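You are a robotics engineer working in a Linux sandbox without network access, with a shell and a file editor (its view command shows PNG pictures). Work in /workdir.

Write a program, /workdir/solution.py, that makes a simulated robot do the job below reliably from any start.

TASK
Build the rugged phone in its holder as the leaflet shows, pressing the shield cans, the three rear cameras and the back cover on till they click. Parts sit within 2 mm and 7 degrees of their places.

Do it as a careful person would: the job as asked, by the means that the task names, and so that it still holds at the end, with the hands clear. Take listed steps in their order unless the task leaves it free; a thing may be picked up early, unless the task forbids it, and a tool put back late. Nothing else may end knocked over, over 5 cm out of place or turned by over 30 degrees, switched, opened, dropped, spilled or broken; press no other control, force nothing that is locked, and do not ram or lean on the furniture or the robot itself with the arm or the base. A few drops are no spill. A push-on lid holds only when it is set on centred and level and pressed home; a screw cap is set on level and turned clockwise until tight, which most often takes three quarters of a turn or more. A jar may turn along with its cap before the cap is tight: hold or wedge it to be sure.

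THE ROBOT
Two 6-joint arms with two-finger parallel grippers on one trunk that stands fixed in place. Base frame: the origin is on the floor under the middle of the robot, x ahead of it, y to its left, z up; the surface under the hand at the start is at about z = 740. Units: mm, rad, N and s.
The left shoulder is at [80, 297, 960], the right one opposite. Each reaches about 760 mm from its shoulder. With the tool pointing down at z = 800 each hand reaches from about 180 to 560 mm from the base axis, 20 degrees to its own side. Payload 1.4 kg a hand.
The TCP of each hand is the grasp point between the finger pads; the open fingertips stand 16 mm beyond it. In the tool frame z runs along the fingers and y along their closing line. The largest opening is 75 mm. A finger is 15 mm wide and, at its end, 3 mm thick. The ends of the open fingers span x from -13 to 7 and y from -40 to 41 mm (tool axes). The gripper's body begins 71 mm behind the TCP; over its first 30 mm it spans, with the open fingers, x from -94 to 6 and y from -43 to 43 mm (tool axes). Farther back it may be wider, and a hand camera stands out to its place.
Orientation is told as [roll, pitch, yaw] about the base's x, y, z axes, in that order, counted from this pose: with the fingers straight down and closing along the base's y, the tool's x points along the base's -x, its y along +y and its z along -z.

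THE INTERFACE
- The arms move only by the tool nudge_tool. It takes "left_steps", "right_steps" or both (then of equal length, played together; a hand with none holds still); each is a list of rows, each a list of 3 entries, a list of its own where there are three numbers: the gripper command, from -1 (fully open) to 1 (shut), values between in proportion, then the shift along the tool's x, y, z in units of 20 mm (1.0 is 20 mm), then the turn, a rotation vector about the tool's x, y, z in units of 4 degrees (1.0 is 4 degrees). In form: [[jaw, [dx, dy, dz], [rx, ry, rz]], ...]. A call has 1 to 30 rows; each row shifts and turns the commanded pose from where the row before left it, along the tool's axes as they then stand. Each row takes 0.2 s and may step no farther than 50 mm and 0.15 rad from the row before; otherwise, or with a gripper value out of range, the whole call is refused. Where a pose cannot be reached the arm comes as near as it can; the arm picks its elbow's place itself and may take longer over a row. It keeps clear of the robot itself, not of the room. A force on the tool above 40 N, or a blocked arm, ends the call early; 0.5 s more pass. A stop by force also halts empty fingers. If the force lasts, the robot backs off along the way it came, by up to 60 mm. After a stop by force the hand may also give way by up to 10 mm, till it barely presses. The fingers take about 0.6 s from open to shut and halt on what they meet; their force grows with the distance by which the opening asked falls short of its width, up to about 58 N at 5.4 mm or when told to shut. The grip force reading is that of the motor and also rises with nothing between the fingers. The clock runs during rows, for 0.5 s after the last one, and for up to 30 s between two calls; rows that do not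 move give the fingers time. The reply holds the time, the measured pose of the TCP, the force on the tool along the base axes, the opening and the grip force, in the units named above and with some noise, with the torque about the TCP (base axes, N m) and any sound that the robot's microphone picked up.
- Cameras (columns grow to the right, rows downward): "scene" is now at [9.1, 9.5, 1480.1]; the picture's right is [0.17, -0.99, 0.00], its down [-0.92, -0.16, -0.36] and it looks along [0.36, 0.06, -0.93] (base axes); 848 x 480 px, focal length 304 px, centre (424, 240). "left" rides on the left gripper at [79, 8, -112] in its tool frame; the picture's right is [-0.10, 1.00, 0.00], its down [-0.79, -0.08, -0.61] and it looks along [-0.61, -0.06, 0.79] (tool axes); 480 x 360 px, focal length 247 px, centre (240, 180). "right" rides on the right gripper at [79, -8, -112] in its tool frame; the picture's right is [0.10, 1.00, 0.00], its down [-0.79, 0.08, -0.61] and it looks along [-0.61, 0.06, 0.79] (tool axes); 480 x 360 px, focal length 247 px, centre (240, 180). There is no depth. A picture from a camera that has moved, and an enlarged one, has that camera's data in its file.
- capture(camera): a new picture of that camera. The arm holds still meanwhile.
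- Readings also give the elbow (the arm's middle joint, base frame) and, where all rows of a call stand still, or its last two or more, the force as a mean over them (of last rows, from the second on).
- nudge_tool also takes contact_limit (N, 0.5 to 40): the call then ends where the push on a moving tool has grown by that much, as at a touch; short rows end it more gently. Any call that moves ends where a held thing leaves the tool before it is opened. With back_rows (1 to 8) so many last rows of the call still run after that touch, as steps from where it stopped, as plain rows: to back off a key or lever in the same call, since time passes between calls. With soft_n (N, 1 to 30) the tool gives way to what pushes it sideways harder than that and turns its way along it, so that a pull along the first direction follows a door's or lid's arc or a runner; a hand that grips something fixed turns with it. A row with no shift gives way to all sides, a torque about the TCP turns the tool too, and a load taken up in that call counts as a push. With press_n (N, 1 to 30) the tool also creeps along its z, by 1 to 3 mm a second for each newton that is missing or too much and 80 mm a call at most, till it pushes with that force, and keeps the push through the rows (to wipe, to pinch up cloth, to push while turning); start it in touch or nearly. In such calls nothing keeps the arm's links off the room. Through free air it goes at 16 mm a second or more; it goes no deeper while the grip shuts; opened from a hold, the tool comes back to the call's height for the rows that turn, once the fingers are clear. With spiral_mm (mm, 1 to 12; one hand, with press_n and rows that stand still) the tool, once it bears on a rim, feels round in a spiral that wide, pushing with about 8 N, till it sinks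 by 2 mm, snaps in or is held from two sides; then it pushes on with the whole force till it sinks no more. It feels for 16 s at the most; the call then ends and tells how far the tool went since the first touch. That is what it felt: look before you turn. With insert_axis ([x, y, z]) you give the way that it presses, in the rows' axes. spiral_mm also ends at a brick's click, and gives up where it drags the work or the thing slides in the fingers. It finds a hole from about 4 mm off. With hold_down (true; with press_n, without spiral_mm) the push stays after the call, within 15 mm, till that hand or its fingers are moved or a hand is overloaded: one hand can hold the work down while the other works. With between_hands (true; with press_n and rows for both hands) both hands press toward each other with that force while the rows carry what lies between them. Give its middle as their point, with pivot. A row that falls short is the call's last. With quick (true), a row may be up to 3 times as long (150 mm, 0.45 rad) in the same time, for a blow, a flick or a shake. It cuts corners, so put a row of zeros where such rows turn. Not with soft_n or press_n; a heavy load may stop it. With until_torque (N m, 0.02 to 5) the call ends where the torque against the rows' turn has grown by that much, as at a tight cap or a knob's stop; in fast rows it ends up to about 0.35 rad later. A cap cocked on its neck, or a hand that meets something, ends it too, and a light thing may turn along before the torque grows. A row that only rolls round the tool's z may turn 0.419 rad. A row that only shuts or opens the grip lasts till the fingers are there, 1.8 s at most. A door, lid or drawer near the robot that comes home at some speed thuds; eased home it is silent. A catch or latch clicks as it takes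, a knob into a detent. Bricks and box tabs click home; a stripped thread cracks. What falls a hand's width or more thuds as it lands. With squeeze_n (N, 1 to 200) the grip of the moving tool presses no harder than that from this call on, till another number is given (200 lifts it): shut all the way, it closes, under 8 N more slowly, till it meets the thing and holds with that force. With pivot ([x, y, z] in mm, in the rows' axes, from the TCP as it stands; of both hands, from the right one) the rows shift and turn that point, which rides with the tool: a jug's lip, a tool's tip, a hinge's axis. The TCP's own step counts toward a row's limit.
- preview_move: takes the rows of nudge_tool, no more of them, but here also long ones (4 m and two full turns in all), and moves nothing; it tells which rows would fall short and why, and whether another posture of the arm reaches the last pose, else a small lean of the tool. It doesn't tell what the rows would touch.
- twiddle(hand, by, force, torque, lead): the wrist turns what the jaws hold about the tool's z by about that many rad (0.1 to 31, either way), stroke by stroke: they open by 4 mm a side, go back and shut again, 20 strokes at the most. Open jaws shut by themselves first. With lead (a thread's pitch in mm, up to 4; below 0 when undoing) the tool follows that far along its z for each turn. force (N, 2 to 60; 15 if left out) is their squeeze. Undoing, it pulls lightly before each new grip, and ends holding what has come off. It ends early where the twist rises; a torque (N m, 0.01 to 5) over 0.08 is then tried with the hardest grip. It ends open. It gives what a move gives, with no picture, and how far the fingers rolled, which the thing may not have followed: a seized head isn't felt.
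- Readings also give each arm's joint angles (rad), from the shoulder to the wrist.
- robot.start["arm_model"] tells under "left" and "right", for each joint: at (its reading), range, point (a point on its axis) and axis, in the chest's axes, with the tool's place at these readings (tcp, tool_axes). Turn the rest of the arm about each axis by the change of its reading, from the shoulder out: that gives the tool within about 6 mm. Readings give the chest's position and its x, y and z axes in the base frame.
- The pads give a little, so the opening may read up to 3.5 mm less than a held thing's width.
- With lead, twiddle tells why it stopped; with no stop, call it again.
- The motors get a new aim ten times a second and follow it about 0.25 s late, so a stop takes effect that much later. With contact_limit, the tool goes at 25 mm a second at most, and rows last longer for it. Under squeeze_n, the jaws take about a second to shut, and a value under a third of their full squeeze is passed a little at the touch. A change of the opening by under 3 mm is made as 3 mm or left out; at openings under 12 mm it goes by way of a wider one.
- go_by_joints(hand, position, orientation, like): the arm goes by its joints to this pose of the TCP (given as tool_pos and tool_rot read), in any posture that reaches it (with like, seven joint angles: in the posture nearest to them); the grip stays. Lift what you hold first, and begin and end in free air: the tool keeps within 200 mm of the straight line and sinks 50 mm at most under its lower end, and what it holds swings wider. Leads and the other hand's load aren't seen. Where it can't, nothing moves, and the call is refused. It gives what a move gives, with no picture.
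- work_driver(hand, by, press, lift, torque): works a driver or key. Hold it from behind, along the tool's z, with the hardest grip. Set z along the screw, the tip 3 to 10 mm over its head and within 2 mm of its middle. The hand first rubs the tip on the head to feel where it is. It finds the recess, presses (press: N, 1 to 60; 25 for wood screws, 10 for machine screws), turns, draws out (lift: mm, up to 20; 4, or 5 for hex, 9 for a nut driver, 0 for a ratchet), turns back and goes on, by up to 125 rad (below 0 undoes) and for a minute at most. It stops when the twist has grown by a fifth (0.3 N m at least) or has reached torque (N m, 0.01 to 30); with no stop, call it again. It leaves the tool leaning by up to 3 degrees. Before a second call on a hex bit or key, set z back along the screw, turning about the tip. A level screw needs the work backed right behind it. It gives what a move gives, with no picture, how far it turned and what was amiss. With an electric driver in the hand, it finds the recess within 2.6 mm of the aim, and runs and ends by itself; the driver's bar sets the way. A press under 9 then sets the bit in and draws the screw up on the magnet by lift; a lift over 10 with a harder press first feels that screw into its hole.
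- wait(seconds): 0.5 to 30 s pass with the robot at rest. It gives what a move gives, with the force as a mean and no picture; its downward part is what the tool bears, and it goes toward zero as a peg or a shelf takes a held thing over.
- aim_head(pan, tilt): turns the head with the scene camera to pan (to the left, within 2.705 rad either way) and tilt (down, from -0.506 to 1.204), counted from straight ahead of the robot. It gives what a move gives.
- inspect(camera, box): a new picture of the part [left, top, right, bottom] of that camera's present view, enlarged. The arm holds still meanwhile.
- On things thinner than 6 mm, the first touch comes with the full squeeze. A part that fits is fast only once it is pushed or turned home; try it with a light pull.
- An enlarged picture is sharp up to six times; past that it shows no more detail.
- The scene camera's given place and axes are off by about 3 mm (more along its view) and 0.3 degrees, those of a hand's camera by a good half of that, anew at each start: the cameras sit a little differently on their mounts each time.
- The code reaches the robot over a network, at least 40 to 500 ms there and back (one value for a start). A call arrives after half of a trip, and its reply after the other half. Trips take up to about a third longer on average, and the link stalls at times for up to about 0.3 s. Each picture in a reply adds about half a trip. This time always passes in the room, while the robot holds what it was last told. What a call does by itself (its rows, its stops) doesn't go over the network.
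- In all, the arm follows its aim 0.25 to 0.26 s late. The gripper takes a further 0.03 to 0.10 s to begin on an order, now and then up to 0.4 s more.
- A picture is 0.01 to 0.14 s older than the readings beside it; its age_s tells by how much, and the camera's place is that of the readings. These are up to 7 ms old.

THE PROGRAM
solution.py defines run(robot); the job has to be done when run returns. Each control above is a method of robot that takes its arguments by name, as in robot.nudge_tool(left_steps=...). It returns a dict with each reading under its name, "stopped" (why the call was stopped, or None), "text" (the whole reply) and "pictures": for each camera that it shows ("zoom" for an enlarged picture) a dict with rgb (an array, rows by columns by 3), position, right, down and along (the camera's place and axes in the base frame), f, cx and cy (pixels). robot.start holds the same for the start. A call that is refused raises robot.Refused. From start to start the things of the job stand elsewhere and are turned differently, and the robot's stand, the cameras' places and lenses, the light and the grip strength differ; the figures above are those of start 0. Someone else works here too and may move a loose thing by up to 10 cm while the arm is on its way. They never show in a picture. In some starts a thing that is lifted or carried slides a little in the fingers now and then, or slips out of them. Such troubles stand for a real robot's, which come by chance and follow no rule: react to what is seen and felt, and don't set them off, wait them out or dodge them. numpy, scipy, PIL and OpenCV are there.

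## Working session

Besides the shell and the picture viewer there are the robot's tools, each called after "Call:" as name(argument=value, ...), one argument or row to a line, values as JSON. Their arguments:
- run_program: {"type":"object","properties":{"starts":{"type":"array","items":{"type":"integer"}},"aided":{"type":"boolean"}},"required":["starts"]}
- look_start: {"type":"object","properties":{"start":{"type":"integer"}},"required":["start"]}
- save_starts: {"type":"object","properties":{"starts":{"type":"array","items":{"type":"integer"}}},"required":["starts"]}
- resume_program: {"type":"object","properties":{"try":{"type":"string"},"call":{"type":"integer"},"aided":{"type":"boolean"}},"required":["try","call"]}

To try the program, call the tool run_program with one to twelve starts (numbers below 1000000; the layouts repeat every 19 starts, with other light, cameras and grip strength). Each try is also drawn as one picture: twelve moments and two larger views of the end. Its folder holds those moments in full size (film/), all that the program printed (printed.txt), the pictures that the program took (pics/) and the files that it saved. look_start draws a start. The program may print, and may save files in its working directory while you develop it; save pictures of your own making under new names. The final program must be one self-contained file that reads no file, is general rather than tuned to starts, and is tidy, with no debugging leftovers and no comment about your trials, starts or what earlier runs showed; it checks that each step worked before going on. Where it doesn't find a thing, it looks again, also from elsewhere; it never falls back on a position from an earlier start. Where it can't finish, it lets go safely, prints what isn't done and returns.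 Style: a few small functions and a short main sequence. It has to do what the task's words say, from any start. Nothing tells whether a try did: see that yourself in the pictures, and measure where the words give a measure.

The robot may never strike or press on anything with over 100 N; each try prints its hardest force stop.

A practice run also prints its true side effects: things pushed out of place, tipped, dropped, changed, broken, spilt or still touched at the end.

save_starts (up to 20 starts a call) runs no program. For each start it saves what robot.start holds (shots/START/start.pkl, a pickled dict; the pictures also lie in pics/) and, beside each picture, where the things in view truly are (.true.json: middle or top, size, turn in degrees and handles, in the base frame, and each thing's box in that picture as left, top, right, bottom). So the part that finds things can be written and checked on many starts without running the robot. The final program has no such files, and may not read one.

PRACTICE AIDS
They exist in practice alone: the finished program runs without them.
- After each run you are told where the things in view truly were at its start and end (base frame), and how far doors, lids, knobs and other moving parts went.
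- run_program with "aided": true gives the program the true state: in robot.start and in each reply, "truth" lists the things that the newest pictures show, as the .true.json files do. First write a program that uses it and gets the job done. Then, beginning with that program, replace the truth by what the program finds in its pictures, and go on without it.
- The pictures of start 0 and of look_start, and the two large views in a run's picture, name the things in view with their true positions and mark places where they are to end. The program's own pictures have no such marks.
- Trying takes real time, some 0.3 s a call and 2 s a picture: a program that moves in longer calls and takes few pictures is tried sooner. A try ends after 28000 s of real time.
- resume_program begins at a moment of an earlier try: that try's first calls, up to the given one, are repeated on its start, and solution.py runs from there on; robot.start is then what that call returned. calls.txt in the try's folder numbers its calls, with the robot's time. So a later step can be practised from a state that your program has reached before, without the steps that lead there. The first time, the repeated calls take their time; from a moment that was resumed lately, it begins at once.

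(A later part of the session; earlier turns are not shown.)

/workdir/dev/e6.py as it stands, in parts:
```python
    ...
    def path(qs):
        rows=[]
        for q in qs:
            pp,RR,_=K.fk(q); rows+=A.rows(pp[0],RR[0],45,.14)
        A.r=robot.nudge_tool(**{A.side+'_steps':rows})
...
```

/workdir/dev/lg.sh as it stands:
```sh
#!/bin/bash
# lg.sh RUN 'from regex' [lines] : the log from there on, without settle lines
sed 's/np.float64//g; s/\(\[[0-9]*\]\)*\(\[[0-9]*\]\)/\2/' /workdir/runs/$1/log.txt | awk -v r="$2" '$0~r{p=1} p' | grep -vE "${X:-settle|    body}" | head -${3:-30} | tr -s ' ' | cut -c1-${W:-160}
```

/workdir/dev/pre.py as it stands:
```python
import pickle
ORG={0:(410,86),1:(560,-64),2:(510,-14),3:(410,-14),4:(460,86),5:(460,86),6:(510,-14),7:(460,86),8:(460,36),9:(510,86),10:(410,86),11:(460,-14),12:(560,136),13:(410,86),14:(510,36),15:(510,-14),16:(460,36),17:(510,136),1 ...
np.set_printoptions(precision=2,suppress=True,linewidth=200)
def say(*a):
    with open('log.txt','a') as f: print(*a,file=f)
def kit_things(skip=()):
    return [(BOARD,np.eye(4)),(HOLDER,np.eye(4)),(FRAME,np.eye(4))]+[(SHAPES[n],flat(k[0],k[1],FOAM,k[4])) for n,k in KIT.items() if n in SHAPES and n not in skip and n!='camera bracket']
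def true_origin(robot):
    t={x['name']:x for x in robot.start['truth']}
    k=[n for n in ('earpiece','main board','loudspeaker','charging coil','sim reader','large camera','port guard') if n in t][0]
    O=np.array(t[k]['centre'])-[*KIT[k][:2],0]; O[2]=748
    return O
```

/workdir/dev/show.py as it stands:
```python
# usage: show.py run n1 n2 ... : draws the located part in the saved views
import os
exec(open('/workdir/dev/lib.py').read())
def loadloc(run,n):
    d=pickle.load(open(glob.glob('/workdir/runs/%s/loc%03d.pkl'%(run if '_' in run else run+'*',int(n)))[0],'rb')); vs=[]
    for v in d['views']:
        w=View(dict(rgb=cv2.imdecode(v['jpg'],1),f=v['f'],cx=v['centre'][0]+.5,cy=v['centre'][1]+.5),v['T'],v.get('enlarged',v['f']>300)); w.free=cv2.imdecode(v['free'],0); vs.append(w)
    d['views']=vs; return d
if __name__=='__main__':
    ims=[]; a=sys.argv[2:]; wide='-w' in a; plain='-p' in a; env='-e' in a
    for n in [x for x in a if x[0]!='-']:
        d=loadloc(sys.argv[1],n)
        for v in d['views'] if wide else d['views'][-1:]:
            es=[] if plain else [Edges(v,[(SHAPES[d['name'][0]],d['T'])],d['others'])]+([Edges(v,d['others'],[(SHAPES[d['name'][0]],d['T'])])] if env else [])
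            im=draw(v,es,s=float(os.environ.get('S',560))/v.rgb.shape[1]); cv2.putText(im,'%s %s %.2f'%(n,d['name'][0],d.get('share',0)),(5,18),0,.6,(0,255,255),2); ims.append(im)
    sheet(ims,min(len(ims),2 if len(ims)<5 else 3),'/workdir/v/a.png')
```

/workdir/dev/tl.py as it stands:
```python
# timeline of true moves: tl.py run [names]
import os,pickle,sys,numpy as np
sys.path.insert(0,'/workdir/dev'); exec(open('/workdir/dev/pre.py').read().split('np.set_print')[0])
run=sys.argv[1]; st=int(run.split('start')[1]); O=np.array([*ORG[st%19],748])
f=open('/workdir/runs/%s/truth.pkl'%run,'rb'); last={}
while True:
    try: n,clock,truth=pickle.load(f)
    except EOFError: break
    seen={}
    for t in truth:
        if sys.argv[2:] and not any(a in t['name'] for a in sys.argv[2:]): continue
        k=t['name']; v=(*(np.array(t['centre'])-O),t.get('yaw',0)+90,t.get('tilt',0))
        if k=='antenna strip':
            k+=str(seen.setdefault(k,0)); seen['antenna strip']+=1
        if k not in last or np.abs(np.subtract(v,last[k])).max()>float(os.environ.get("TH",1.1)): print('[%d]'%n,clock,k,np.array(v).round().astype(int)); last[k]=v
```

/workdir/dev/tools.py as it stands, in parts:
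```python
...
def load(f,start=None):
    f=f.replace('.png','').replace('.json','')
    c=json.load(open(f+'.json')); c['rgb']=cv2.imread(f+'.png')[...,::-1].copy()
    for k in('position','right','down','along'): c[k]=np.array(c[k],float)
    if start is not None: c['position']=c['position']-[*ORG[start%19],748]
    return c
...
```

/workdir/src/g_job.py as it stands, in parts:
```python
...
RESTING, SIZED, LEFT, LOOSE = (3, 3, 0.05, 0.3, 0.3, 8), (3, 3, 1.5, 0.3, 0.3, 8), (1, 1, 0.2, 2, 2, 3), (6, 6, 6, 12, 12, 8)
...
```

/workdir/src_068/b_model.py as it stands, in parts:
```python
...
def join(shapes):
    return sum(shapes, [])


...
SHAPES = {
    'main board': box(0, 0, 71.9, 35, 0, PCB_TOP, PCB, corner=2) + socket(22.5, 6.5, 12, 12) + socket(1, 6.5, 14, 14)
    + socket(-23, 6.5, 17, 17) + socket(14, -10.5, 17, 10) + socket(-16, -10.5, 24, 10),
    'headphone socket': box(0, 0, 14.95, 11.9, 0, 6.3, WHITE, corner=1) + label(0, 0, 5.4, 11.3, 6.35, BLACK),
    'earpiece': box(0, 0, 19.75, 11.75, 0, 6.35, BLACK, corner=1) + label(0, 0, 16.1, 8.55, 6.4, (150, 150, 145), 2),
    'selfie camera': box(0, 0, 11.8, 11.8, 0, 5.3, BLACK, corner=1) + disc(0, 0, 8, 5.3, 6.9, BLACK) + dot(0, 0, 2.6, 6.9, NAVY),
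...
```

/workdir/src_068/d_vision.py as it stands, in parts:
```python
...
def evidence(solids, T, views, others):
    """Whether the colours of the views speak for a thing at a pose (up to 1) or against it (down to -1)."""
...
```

View /workdir/v/a.png

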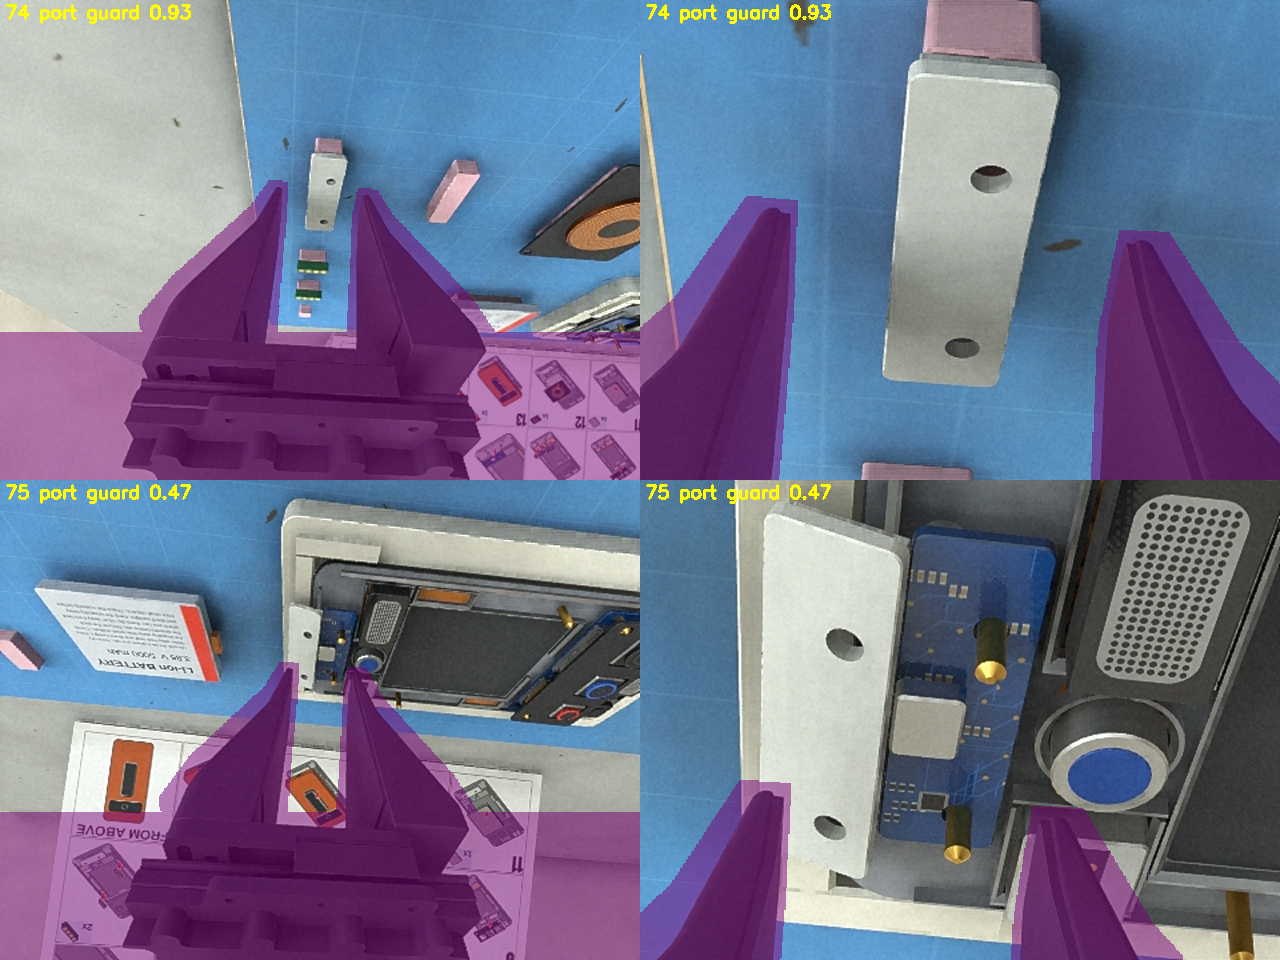

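```bash
cd /workdir && cat dev/lib.py; cat > dev/t71.py <<'EOF'
# evidence and share of every check after a release
exec(open('/workdir/dev/show.py').read().split("if __name__")[0]); import collections; cv2.setNumThreads(1)
acc=collections.defaultdict(list)
for r in sorted(glob.glob('/workdir/runs/059_*')+glob.glob('/workdir/runs/062_*')+glob.glob('/workdir/runs/068_*'))[int(sys.argv[1])::2]:
    for f in sorted(glob.glob(r+'/loc*.pkl')):
        d=pickle.load(open(f,'rb'))
        if 'T' not in d or len(d['views'])!=2 or d['spread'] not in (LEFT,RESTING): continue
        d=loadloc(os.path.basename(r),f[-7:-4]); name=d['name'][0]
        if name=='far antenna strip': name='antenna'
        s=SHAPES[d['name'][0]]
        acc[name,d['spread']==LEFT].append((d['share'],evidence(s,d['T'],d['views'][1:],d['others']),os.path.basename(r),int(f[-7:-4]),d['T'][2,3]))
pickle.dump(dict(acc),open('/workdir/dev/evi%s.pkl'%sys.argv[1],'wb'))
EOF
export OMP_NUM_THREADS=1 OPENBLAS_NUM_THREADS=1; time (python3 dev/t71.py 0 & python3 dev/t71.py 1; wait)
cat > dev/t71b.py <<'EOF'
import pickle,collections,numpy as np
acc=collections.defaultdict(list)
for k in (0,1):
    for a,b in pickle.load(open('/workdir/dev/evi%d.pkl'%k,'rb')).items(): acc[a]+=b
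for left in (True,False):
  print('LEFT' if left else 'PICK')
  for (name,l),v in acc.items():
    if l!=left: continue
    a=np.array([x[:2] for x in v]); v.sort(key=lambda x:x[1])
    print('%-18s'%name,len(v),'share',np.percentile(a[:,0],[5,50]).round(2),'ev',np.percentile(a[:,1],[5,50]).round(2),' '.join('%s:%d(%.2f %.2f)'%(x[2].replace('_start','_'),x[3],x[0],x[1]) for x in v[:4] if x[1]<.45))
EOF
python3 dev/t71b.py
```

```text
import glob,json,pickle,os,sys,time
for f in sorted(glob.glob('/workdir/src/[a-x]_*.py')): exec(compile(open(f).read(),f,'exec'))
np.set_printoptions(precision=2,suppress=True,linewidth=160)
ORG={0:(410,86),1:(560,-64),2:(510,-14),3:(410,-14),4:(460,86),5:(460,86),6:(510,-14),7:(460,86),8:(460,36),9:(510,86),10:(410,86),11:(460,-14),12:(560,136),13:(410,86),14:(510,36),15:(510,-14),16:(460,36),17:(510,136),18:(510,86)}
def loadpic(f):
    f=f.replace('.png','').replace('.json','')
    c=json.load(open(f+'.json')); c['rgb']=cv2.imread(f+'.png')[...,::-1].copy(); return c
def loadview(f,start):
    c=loadpic(f); v=View(c,pose(-np.array([*ORG[start%19],748.]))@camera_pose(c)); v.name=f; return v
def kit_things(skip=()):
    return [(BOARD,np.eye(4)),(HOLDER,np.eye(4)),(FRAME,np.eye(4))]+[(SHAPES[n],flat(k[0],k[1],FOAM,k[4])) for n,k in KIT.items() if n in SHAPES and n not in skip and n!='camera bracket']
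def draw(view,edges,s=2,reach=3):
    im=cv2.resize(view.rgb.astype(np.uint8)[...,::-1],None,fx=s,fy=s,interpolation=cv2.INTER_CUBIC)
    m=cv2.resize(view.free,im.shape[1::-1],interpolation=cv2.INTER_NEAREST)==0
    im[m]=im[m]//2+np.array([60,0,60],np.uint8)
    for e in edges:
        if not len(e.points): continue
        f,st=peaks(e.responses(reach),np.zeros(len(e.points)),1.0)
        for p,ok in zip(view.pixels(e.points),(st>.35)&(abs(f)<1.2)):
            cv2.circle(im,tuple(np.rint(((p+.5)*s-.5)*16).astype(int)),16,(0,255,0) if ok else (0,0,255),-1,cv2.LINE_AA,4)
    return im
def sheet(ims,cols,out):
    h=max(i.shape[0] for i in ims); w=max(i.shape[1] for i in ims)
    M=np.zeros((-(-len(ims)//cols)*h,cols*w,3),np.uint8)
    for k,i in enumerate(ims): M[k//cols*h:k//cols*h+i.shape[0],k%cols*w:k%cols*w+i.shape[1]]=i
    cv2.imwrite(out,M)
def rectify(v,T,x0,x1,y0,y1,s=8,grid=5,gain=1.):
    # picture right = +x, up = +y in the frame T
    xs=np.arange(x0,x1,1/s)+.5/s; ys=np.arange(y1,y0,-1/s)-.5/s
    P=np.stack(np.broadcast_arrays(xs[None,:],ys[:,None],0.),-1)
    im=np.clip(v.sample(v.pixels(carry(T,P)))*gain,0,255).astype(np.uint8)[...,::-1].copy()
    for x in range(int(np.ceil(x0/grid))*grid,int(x1)+1,grid):
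        for y in range(int(np.ceil(y0/grid))*grid,int(y1)+1,grid):
            cv2.circle(im,(int((x-x0)*s),int((y1-y)*s)),1,(0,255,0) if x%10 or y%10 else (0,0,255),-1)
        if x%10==0: cv2.putText(im,str(x),(int((x-x0)*s)-8,12),0,0.4,(0,255,255),1)
    for y in range(int(np.ceil(y0/10))*10,int(y1)+1,10): cv2.putText(im,str(y),(0,int((y1-y)*s)+4),0,0.4,(0,255,255),1)
    return im
def say(*a):
    if VERBOSE: print(*a)
VERBOSE=True
def brief(T):
    s=step_of(T); return '%s %s'%(s[:3],np.degrees(s[3:]).round(1))
LEFT
back cover         177 share [0.88 0.99] ev [0.61 0.7 ] 059_86:111(0.47 0.28)
camera bracket     96 share [0.06 0.55] ev [0.32 0.69] 068_112:10(0.07 -0.30) 059_83:10(0.02 0.13) 062_102:10(0.02 0.21) 062_100:10(0.01 0.24)
main board         37 share [0.69 0.81] ev [0.12 0.24] 068_115:21(0.83 0.08) 059_96:20(0.77 0.10) 059_78:31(0.63 0.12) 062_107:18(0.76 0.16)
headphone socket   49 share [0.15 0.84] ev [-0.36  0.57] 059_85:50(0.15 -0.50) 059_85:56(0.18 -0.40) 059_85:62(0.22 -0.39) 059_85:74(0.16 -0.33)
earpiece           35 share [0.47 0.61] ev [0.6  0.69] 
selfie camera      43 share [0.14 0.3 ] ev [0.61 0.73] 062_110:29(0.06 -0.62) 068_123:43(0.12 0.40)
long shield can    35 share [0.72 0.82] ev [0.65 0.75] 
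short shield can   39 share [0.31 0.72] ev [0.3  0.47] 059_96:49(0.19 0.04) 059_96:58(0.62 0.27) 062_107:40(0.68 0.30) 059_78:47(0.62 0.36)
large camera       39 share [0.51 0.79] ev [0.09 0.24] 068_115:56(0.38 -0.11) 059_96:68(0.54 -0.08) 068_116:57(0.65 0.11) 059_78:50(0.53 0.12)
medium camera      36 share [0.67 0.83] ev [0.09 0.22] 062_101:41(0.72 0.07) 068_115:67(0.61 0.09) 059_96:71(0.45 0.10) 062_109:46(0.82 0.13)
small camera       38 share [0.62 0.82] ev [0.16 0.3 ] 062_109:50(0.72 0.10) 062_103:42(0.87 0.13) 059_82:51(0.65 0.17) 062_106:46(0.86 0.17)
loudspeaker        35 share [0.58 0.76] ev [0.63 0.7 ] 
vibration motor    36 share [0.79 0.85] ev [0.51 0.68] 062_107:69(0.78 0.18)
sim reader         38 share [0.65 0.7 ] ev [0.47 0.7 ] 062_107:76(0.69 0.35) 059_88:76(0.69 0.43)
charge port board  62 share [0.   0.55] ev [-0.39  0.27] 068_116:92(0.11 -0.85) 059_82:114(0.00 -0.45) 059_82:170(0.01 -0.40) 059_82:96(0.00 -0.39)
port guard         42 share [0.47 0.92] ev [-0.27  0.79] 059_88:89(0.00 -0.95) 062_102:84(0.01 -0.32) 068_118:75(0.47 -0.32)
antenna            96 share [0.21 0.62] ev [0.04 0.38] 062_100:92(0.02 -0.49) 062_100:118(0.93 -0.30) 062_100:104(0.20 -0.08) 062_100:110(0.21 -0.06)
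battery            40 share [0.7  0.86] ev [0.4 0.6] 059_81:84(0.78 0.38) 059_88:126(0.70 0.39) 059_76:77(0.74 0.40) 068_114:115(0.84 0.43)
charging coil      44 share [0.31 0.71] ev [0.43 0.57] 062_109:98(0.84 0.32) 068_115:138(0.29 0.38) 068_115:140(0.30 0.42)
PICK
headphone socket   111 share [0.58 0.85] ev [0.26 0.38] 059_85:24(0.10 -0.43) 059_85:25(0.16 -0.35) 068_115:26(0.71 0.13) 059_96:27(0.58 0.17)
earpiece           90 share [0.79 0.92] ev [0.34 0.38] 068_114:25(0.93 0.33) 068_119:34(0.93 0.33) 068_114:26(0.94 0.34) 068_119:35(0.93 0.34)
selfie camera      99 share [0.41 0.78] ev [0.46 0.5 ] 062_110:28(0.21 -0.70) 062_109:31(0.87 0.44)
long shield can    89 share [0.67 0.75] ev [0.35 0.42] 068_119:41(0.72 0.32) 068_114:32(0.74 0.33) 059_80:31(0.74 0.34) 062_105:30(0.67 0.35)
short shield can   94 share [0.63 0.83] ev [0.25 0.4 ] 068_115:51(0.24 -0.05) 068_115:45(0.34 0.03) 068_115:44(0.21 0.17) 059_78:46(0.83 0.24)
large camera       81 share [0.54 0.75] ev [0.2  0.45] 059_96:67(0.37 0.11) 068_115:55(0.36 0.15) 068_115:54(0.54 0.16) 059_96:59(0.42 0.18)
medium camera      84 share [0.51 0.76] ev [0.32 0.37] 068_115:66(0.63 0.29) 062_101:40(0.56 0.29) 059_82:46(0.41 0.31) 062_110:49(0.62 0.31)
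small camera       86 share [0.55 0.75] ev [0.26 0.37] 062_100:59(0.35 -0.07) 062_100:60(0.73 0.13) 062_100:61(0.65 0.15) 062_109:48(0.58 0.23)
loudspeaker        97 share [0.81 0.95] ev [0.4  0.48] 062_110:62(0.65 0.29) 062_102:65(0.76 0.37) 062_109:57(0.55 0.38) 059_79:66(0.96 0.39)
vibration motor    104 share [0.72 0.87] ev [0.39 0.48] 062_107:71(0.74 0.14) 068_117:61(0.09 0.14) 062_107:70(0.78 0.16) 068_117:62(0.18 0.19)
sim reader         95 share [0.7  0.82] ev [0.39 0.48] 059_88:78(0.74 0.37) 062_107:75(0.82 0.38) 062_107:74(0.82 0.38) 059_82:67(0.62 0.39)
antenna            232 share [0.58 0.83] ev [0.19 0.35] 059_80:71(0.11 -0.40) 068_116:128(0.35 0.12) 062_107:94(0.58 0.15) 059_88:108(0.51 0.16)
back cover         324 share [0.83 0.98] ev [0.58 0.67] 
main board         30 share [0.74 0.84] ev [0.31 0.35] 068_122:18(0.74 0.31) 068_122:20(0.74 0.31) 068_112:24(0.83 0.31) 068_122:16(0.76 0.32)
camera bracket     41 share [0.63 0.84] ev [0.51 0.63] 068_114:50(0.89 0.35) 068_114:48(0.83 0.39)
charge port board  37 share [0.71 0.86] ev [0.19 0.45] 068_116:108(0.90 0.14) 068_116:106(0.94 0.15) 068_112:81(0.79 0.20) 068_114:77(0.81 0.24)
port guard         33 share [0.4  0.96] ev [0.35 0.43] 068_119:83(0.98 0.35) 068_119:85(0.98 0.35) 068_121:87(0.98 0.36) 068_118:73(0.95 0.36)
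battery            37 share [0.69 0.81] ev [0.29 0.59] 068_112:112(0.69 0.27) 068_112:110(0.67 0.27) 068_112:116(0.67 0.29) 068_112:114(0.73 0.30)
charging coil      44 share [0.54 0.78] ev [0.46 0.56] 068_113:111(0.90 0.43)
real	1m0.961s
user	1m46.959s
sys	0m8.186s
```

```bash
cd /workdir && python3 - <<'EOF'
import pickle,collections,numpy as np
acc=collections.defaultdict(list)
for k in (0,1):
    for a,b in pickle.load(open('/workdir/dev/evi%d.pkl'%k,'rb')).items(): acc[a]+=b
for (name,l),v in acc.items():
    b=[x for x in v if x[0]>.45 and x[1]<.08]
    if b: print(name,l,' '.join('%s:%d(%.2f %.2f z%.1f)'%(x[2].replace('_start','_'),x[3],x[0],x[1],x[4]) for x in b))
EOF
S=420 python3 dev/show.py 068_start114 36 38 39 43 47 52 -p
```

```text
large camera True 059_96:68(0.54 -0.08 z20.6)
medium camera True 062_101:41(0.72 0.07 z20.5)
charge port board True 068_116:100(0.78 -0.04 z-0.5) 062_103:60(0.65 -0.16 z7.8) 062_107:83(0.69 0.04 z17.5)
port guard True 068_118:75(0.47 -0.32 z18.8)
antenna True 062_100:118(0.93 -0.30 z11.5) 062_107:109(0.65 0.08 z-0.3)
```

View /workdir/v/a.png

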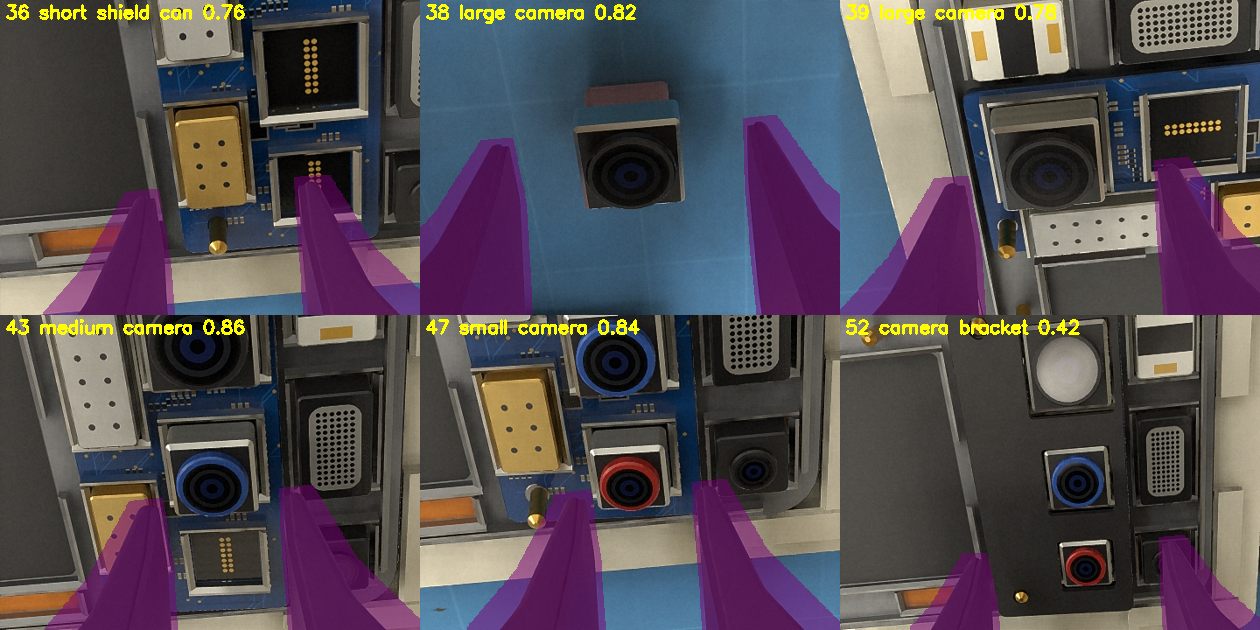

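```bash
cd /workdir && for r in $(cd runs; ls -d 05[3-9]_* 062* 068*); do [ -f runs/$r/truth.pkl ] && TH=0.9 python3 dev/tl.py $r main | awk -v r=$r '{gsub(/[\[\]]/," "); if ($(NF-2)<22 && $(NF-2)>15 && ($NF>=2 || $(NF-2)<20)) print r, $0}'; done; grep -n "snap\|click" runs/068_start114/calls.txt | head -3; head -3 runs/068_start114/calls.txt
```

```text
055_start51  33  None main board   0 48 21  0  6 
056_start62  45  None main board   0 47 21  0  4 
056_start77  29  None main board   0 48 21  0  2 
058_start6  17  None main board   0 57 20  0  8 
058_start6  34  None main board  -1 56 20  0  7 
058_start6  36  None main board   2 57 20  0  8 
058_start8  27  None main board   1 58 20 -1  8 
058_start8  34  None main board   1 57 20 -1  7 
059_start81  51  None main board  -1 48 20  1  2 
059_start96  34  None main board   0 48 21  0  6 
059_start96  34  None main board   1 47 21  0  3 
062_start110  37  None main board   0 48 21  0  5 
062_start110  37  None main board   0 48 21  0  6 
068_start114  38  None main board   0 48 19  0  3 
068_start114  38  None main board   0 48 19  0  4 
068_start114  42  None main board   0 47 19  0  4 
068_start114  97  None main board   1 47 19  0  4 
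068_start114  119  None main board   0 47 19  0  4 
068_start116  23  None main board    4 159  18   0   1 
068_start116  44  None main board   0 47 20  0  2 
1 0.9 s go_by_joints
2 2.0 s go_by_joints
3 2.4 s capture
```

```bash
cd /workdir && python3 dev/tl.py 068_start123 selfie; dev/lg.sh 068_start123 '^selfie' 48; python3 dev/tl.py 068_start115 short large; dev/lg.sh 068_start115 '^short shield' 40
```

```text
[0] None selfie camera [ 43 275  11   0   0]
[31] None selfie camera [26 76 28  0  0]
[31] None selfie camera [25 74 19  0  0]
[60] None selfie camera [27 74 28  0  4]
[60] None selfie camera [26 74 19  0  4]
[60] None selfie camera [26 74 19  0  0]
selfie camera left 0 15 cost 1.21 [22 5] clock 343.1
[28] see [0.99 0.98] 0.76 [ 0.33 -0.08 0. ] [0. 0. 0.3]
[29] see [0.99 0.98] 0.79 [-0.06 0.05 0. ] [ 0. 0. -0.]
[30] see [0.99 0.99] 0.78 [ 0.05 -0.02 0. ] [0. 0. 0.2]
[31] see [0.99 0.99] 0.75 [-0.16 0.18 0. ] [ 0. 0. -0.1]
 gripped 10.9 of 12 in hand [-1.71 0.44 -1.15] [ 0.1 0.25 -0.15]
 down 0 rim 1.5 1.7 [0.82 0.78] [-0.52 0.28 -0.59] [-0.2 0.1 0.1] F [-1.1 0.5 -0.3] width 10.9
 released [0. 0. 0.] [ 0.04 0.69 -0.46] -0.1
[32] see [0.76 0.72] 0.26 [ 0.09 -0.4 0. ] [ 0.3 -0. -0.1] | 0.48 [ 0.13 1.79 -0. ] [-0.3 -0. -0.2]
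 left [-0.39 2.06 -0. ] [-0.3 -0. -0.1]
FAILED selfie camera the selfie camera lies amiss [('left', 16.9), ('right', 75.0)] False
[38] examined selfie camera [0.45 0.46 0.45 0.46] [24.89 75.62 16.93] -0.2 lean 1.2 evidence 0.7 
[39] level 0.45 [24.94 75.67 16.91] -0.0
AGAIN selfie camera [-1.06 1.67 1.51] [-0. 0. -0.]
selfie camera left 270 15 cost 2.27 [8 8] clock 431.2
[40] see [0.78 0.7 ] 0.35 [ 0.06 -1.56 0. ] [0. 0. 0.1] | 0.41 [ 2.13 -1.53 0. ] [0. 0. 0.4] ev 0.63
[41] see [0.76 0.68] 0.39 [-0.01 0.02 -0. ] [ 0. -0. -0.2] ev 0.65
[42] see [0.76 0.66] 0.35 [0.08 0.18 0. ] [0. 0. 0.] | 0.52 [ 2.03 0.19 -0. ] [ 0. 0. -0.]
 gripped 10.8 of 12 in hand [ 0.14 0.61 -0.84] [-0.21 0.18 -0.23]
STOP stopped in row 4 (left hand): the held thing left the tool; the commanded pose is now the measured one [ 1.7 -0.3 -0.7] 0.0 stopped in row 4 (left hand): t
FAILED selfie camera stopped in row 4 (left hand): the held thing left the tool; the commanded pose is now the measured one [('left', 0.0), ('right', 75.0)] Tru
 released [0. 0. 0.] [ 1.26 -0.45 -0.5 ] 0.0
[48] examined selfie camera [0.43 0.43 0.44 0.46] [23.38 76.47 17.91] 0.8 lean 0.7 evidence 0.68 
[49] level 0.37 [23.4 76.42 17.9 ] 0.5
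AGAIN selfie camera [-2.6 2.42 2.5 ] [0. 0. 0.5]
selfie camera left 0 15 cost 2.4 [8 5] clock 496.0
[50] see [0.76 0.65] 0.46 [-0.03 -0.61 0. ] [-0. -0. -0.1]
[51] see [0.78 0.67] 0.44 [0.62 0. 0. ] [-0. 0. -0.6] ev 0.69
 gripped 0.0 of 12 in hand [ 0.41 0.33 -0.87] [ 0.29 -0. -0.53]
FAILED selfie camera the fingers missed the selfie camera [('left', 0.0), ('right', 75.0)] True
 released [0. 0. 0.] [0.05 0.1 0.18] 0.0
[57] examined selfie camera [0.6 0.61 0.6 0.61] [23.66 75.45 17.05] 0.1 lean 4.5 evidence 0.7 
[58] level 0.47 [24.12 75.51 16.92] 0.8
AGAIN selfie camera [-1.88 1.51 1.52] [-0. 0. 0.8]
selfie camera left 0 15 cost 3.53 [5 5] clock 538.9
[59] see [0.79 0.68] 0.21 [ 0.43 -0.03 0. ] [-0. 0. -7.3] | 0.45 [ 0.23 0.44 -0. ] [-0.1 0. -0.6]
[60] see [0.78 0.66] 0.51 [0.92 0. 0. ] [-0. 0. -0.4]
 gripped 10.9 of 12 in hand [ 0.18 0.43 -0.23] [ 0.28 -0. -0.51]
 down 0 rim 1.5 1.7 [0.79 0.67] [-0.46 0.61 0.61] [-0.2 0.1 -0.2] F [ 0. -0.1 1. ] width 10.9
 released [0. 0. 0.] [0.32 1.76 0.03] -0.1
[61] see [0.78 0.67] 0.49 [-0.1 -0.21 0.01] [-0.3 0.4 -0.1]
 left [-0.56 0.4 0.01] [-0.3 0.4 -0.3]
DONE selfie camera 510
long shield can left 0 10 cost 0.48 [22 8] clock 585.7
[62] see [0.86 0.86] 0.88 [-0.02 -0.22 0. ] [-0. -0.2 -0.4]
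[63] see [0.86 0.86] 0.82 [0.06 0. 0. ] [ 0. -0.2 0.2]
 gripped 8.9 of 10 in hand [-0.35 -0.03 0.55] [ 0.13 -0.15 0.38]
 down 0 rim 2.5 2.6 [0.82 0.59] [ 0.73 -0.11 1.75] [-0.2 -0.2 0.3] F [-1.3 0.6 1.9] width 8.9
[0] None short shield can [-27 275  10  90   0]
[46] None short shield can [-82 122   9  15   1]
[46] None short shield can [-79 120   2  15   0]
[50] None short shield can [-78 117   2  17   0]
[52] None short shield can [15 37 32 -1  2]
[52] None short shield can [15 37 23  0  1]
[53] None short shield can [15 37 22  2  0]
short shield can left 270 15 cost 0.51 [22 12] ('via', array([-80., 120., 0.]), (15.000000000000002)) clock 538.4
[43] see [0.98 0.97] 0.75 [-0.08 -0.13 0. ] [-0.1 0. 0. ]
[44] see [0.97 0.92] 0.22 [0.12 0.23 0. ] [-0. 0. 0.3] | 0.47 [-0.14 -2.2 0. ] [-0.1 0. 0.2]
[45] see [0.96 0.91] 0.34 [ 0.19 -1.76 0. ] [-0. -0. 0.3] | 0.69 [0.18 2.28 0. ] [-0.1 0. -0.1]
[46] see [0.97 0.97] 0.72 [0.06 0. 0. ] [-0.1 0. 0. ]
 gripped 15.9 of 17 in hand [ 0.65 -0.24 -0.1 ] [ 0.08 -0.07 -0.03]
 down 0 rim 0.0 2.3 [0.89 0.88] [ 0.56 -0.34 -0.49] [-0.4 0.2 -0.1] F [ 1.7 -1. -0.3] width 15.9
 released [0. 0. 0.] [ 0.49 0.99 -0.2 ] 0.0
[47] see [0.92 0.92] 0.78 [0.17 0.13 0.02] [-1.5 -0. 0.3]
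 left [ 0.74 -0.21 0.02] [-1.5 -0. 0.2]
AGAIN short shield can [-93.9 82.83 -19.64] [-1.8 -0.3 15.3]
short shield can right 0 30 cost 5.5 [ 8 12] clock 579.3
[48] see [0.77 0.76] 0.89 [-0.22 0.31 0. ] [ 0.1 -0.1 -0.5]
[49] see [0.77 0.77] 0.89 [0.01 0. 0. ] [ 0.1 -0.1 -0.1]
 crept [ 0.39 0.27 -1.48]
[50] see [0.77 0.76] 0.81 [0.36 0.49 0. ] [ 0. -0.1 -0.7]
[51] see [0.77 0.75] 0.24 [-0.21 0.3 0. ] [-0. -0.1 -0.2] | 0.74 [-0.21 -3.52 0. ] [ 0. -0.1 2.1]
[52] see [0.79 0.78] 0.83 [-0.61 -0.63 0. ] [ 0. -0.1 1.9]
 gripped 8.7 of 10 in hand [-1.35 -0.61 0.22] [-0.12 0.17 1.98]
 down 0 rim 1.4 2.5 [0.85 0.78] [-0.33 0.19 1.71] [-0. 0.1 0.1] F [-5.6 -1.2 2. ] width 8.7
 released [0. 0. 0.] [-0.08 -0.05 -0.9 ] -0.1
[53] see [0.86 0.77] 0.8 [ 0.64 -0.32 0.07] [ 0.3 -1.1 -0.4]
 left [ 0.31 -0.14 1.27] [ 0. -1.2 -0.3]
 on [ 2.06 -0.75 1.95] 
 on [-0.16 -1.03 1.34] 
 press right 15 True [-4.6 -2.2 0.3]
DONE short shield can 763
large camera left 270 40 cost 7.31 [22 12] clock 636.9
[54] see [0.76 0.81] 0.54 [-0.07 0. 0. ] [-0. 0. -0.3]
[55] see [0.75 0.71] 0.36 [ 0.02 -0.74 0.01] [ 0. 0. -0.6] ev 0.15
 gripped 15.9 of 17 in hand [0.72 0.18 0.67] [-0.07 -0.17 -0.02]
 down 0 rim 2.5 2.3 [0.75 0.72] [ 0.4 -0.92 1.67] [-1. 0.3 -0.1] F [-2.3 1.8 2.1] width 15.9
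 released [0. 0. 0.] [0.3 0.3 0.1] 0.0
[56] see [0.75 0.69] 0.38 [-0.43 0.63 -0.03] [ 0.4 0.4 -0.3] ev -0.11
 left [ 0.4 -0.93 1.21] [-0.3 -0.1 -0.1]
FAILED large camera the large camera lies amiss [('left', 29.0), ('right', 0.0)] False
[62] examined large camera [0.78 0.79 0.79 0.8 ] [-22.28 54.42 20.59] -0.8 lean 0.8 evidence 0.33 
[63] level 0.54 [-21.64 54.75 19.33] -0.6
 on [ 1.08 -0.53 1.44] 
 press right 15 True [ 2.9 1. -0.6]
```

```bash
cd /workdir && awk '$2>885 && $2<925' runs/068_start118/calls.txt | tr '\n' ';'; S=560 python3 dev/show.py 068_start123 32 41 -e; cp v/a.png v/b.png;  S=560 python3 dev/show.py 068_start123 32 41 -p; python3 -c "
import cv2,numpy as np
a,b=cv2.imread('/workdir/v/a.png'),cv2.imread('/workdir/v/b.png'); cv2.imwrite('/workdir/v/a.png',np.vstack([np.clip(a*1.6,0,255).astype(np.uint8),b]))"
```

```text
523 886.3 s nudge_tool;524 889.3 s nudge_tool;525 889.4 s capture;526 889.6 s inspect;527 891.9 s nudge_tool;528 893.9 s nudge_tool;529 894.7 s go_by_joints;530 894.8 s preview_move;531 900.2 s nudge_tool;532 900.2 s capture;533 900.6 s inspect;534 904.0 s nudge_tool;535 908.2 s nudge_tool;536 908.3 s capture;537 908.6 s inspect;538 912.0 s nudge_tool;539 915.0 s nudge_tool;540 919.2 s nudge_tool;541 919.3 s capture;542 919.6 s inspect;543 921.2 s nudge_tool;544 923.2 s nudge_tool;545 923.3 s capture;546 923.6 s inspect;
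```

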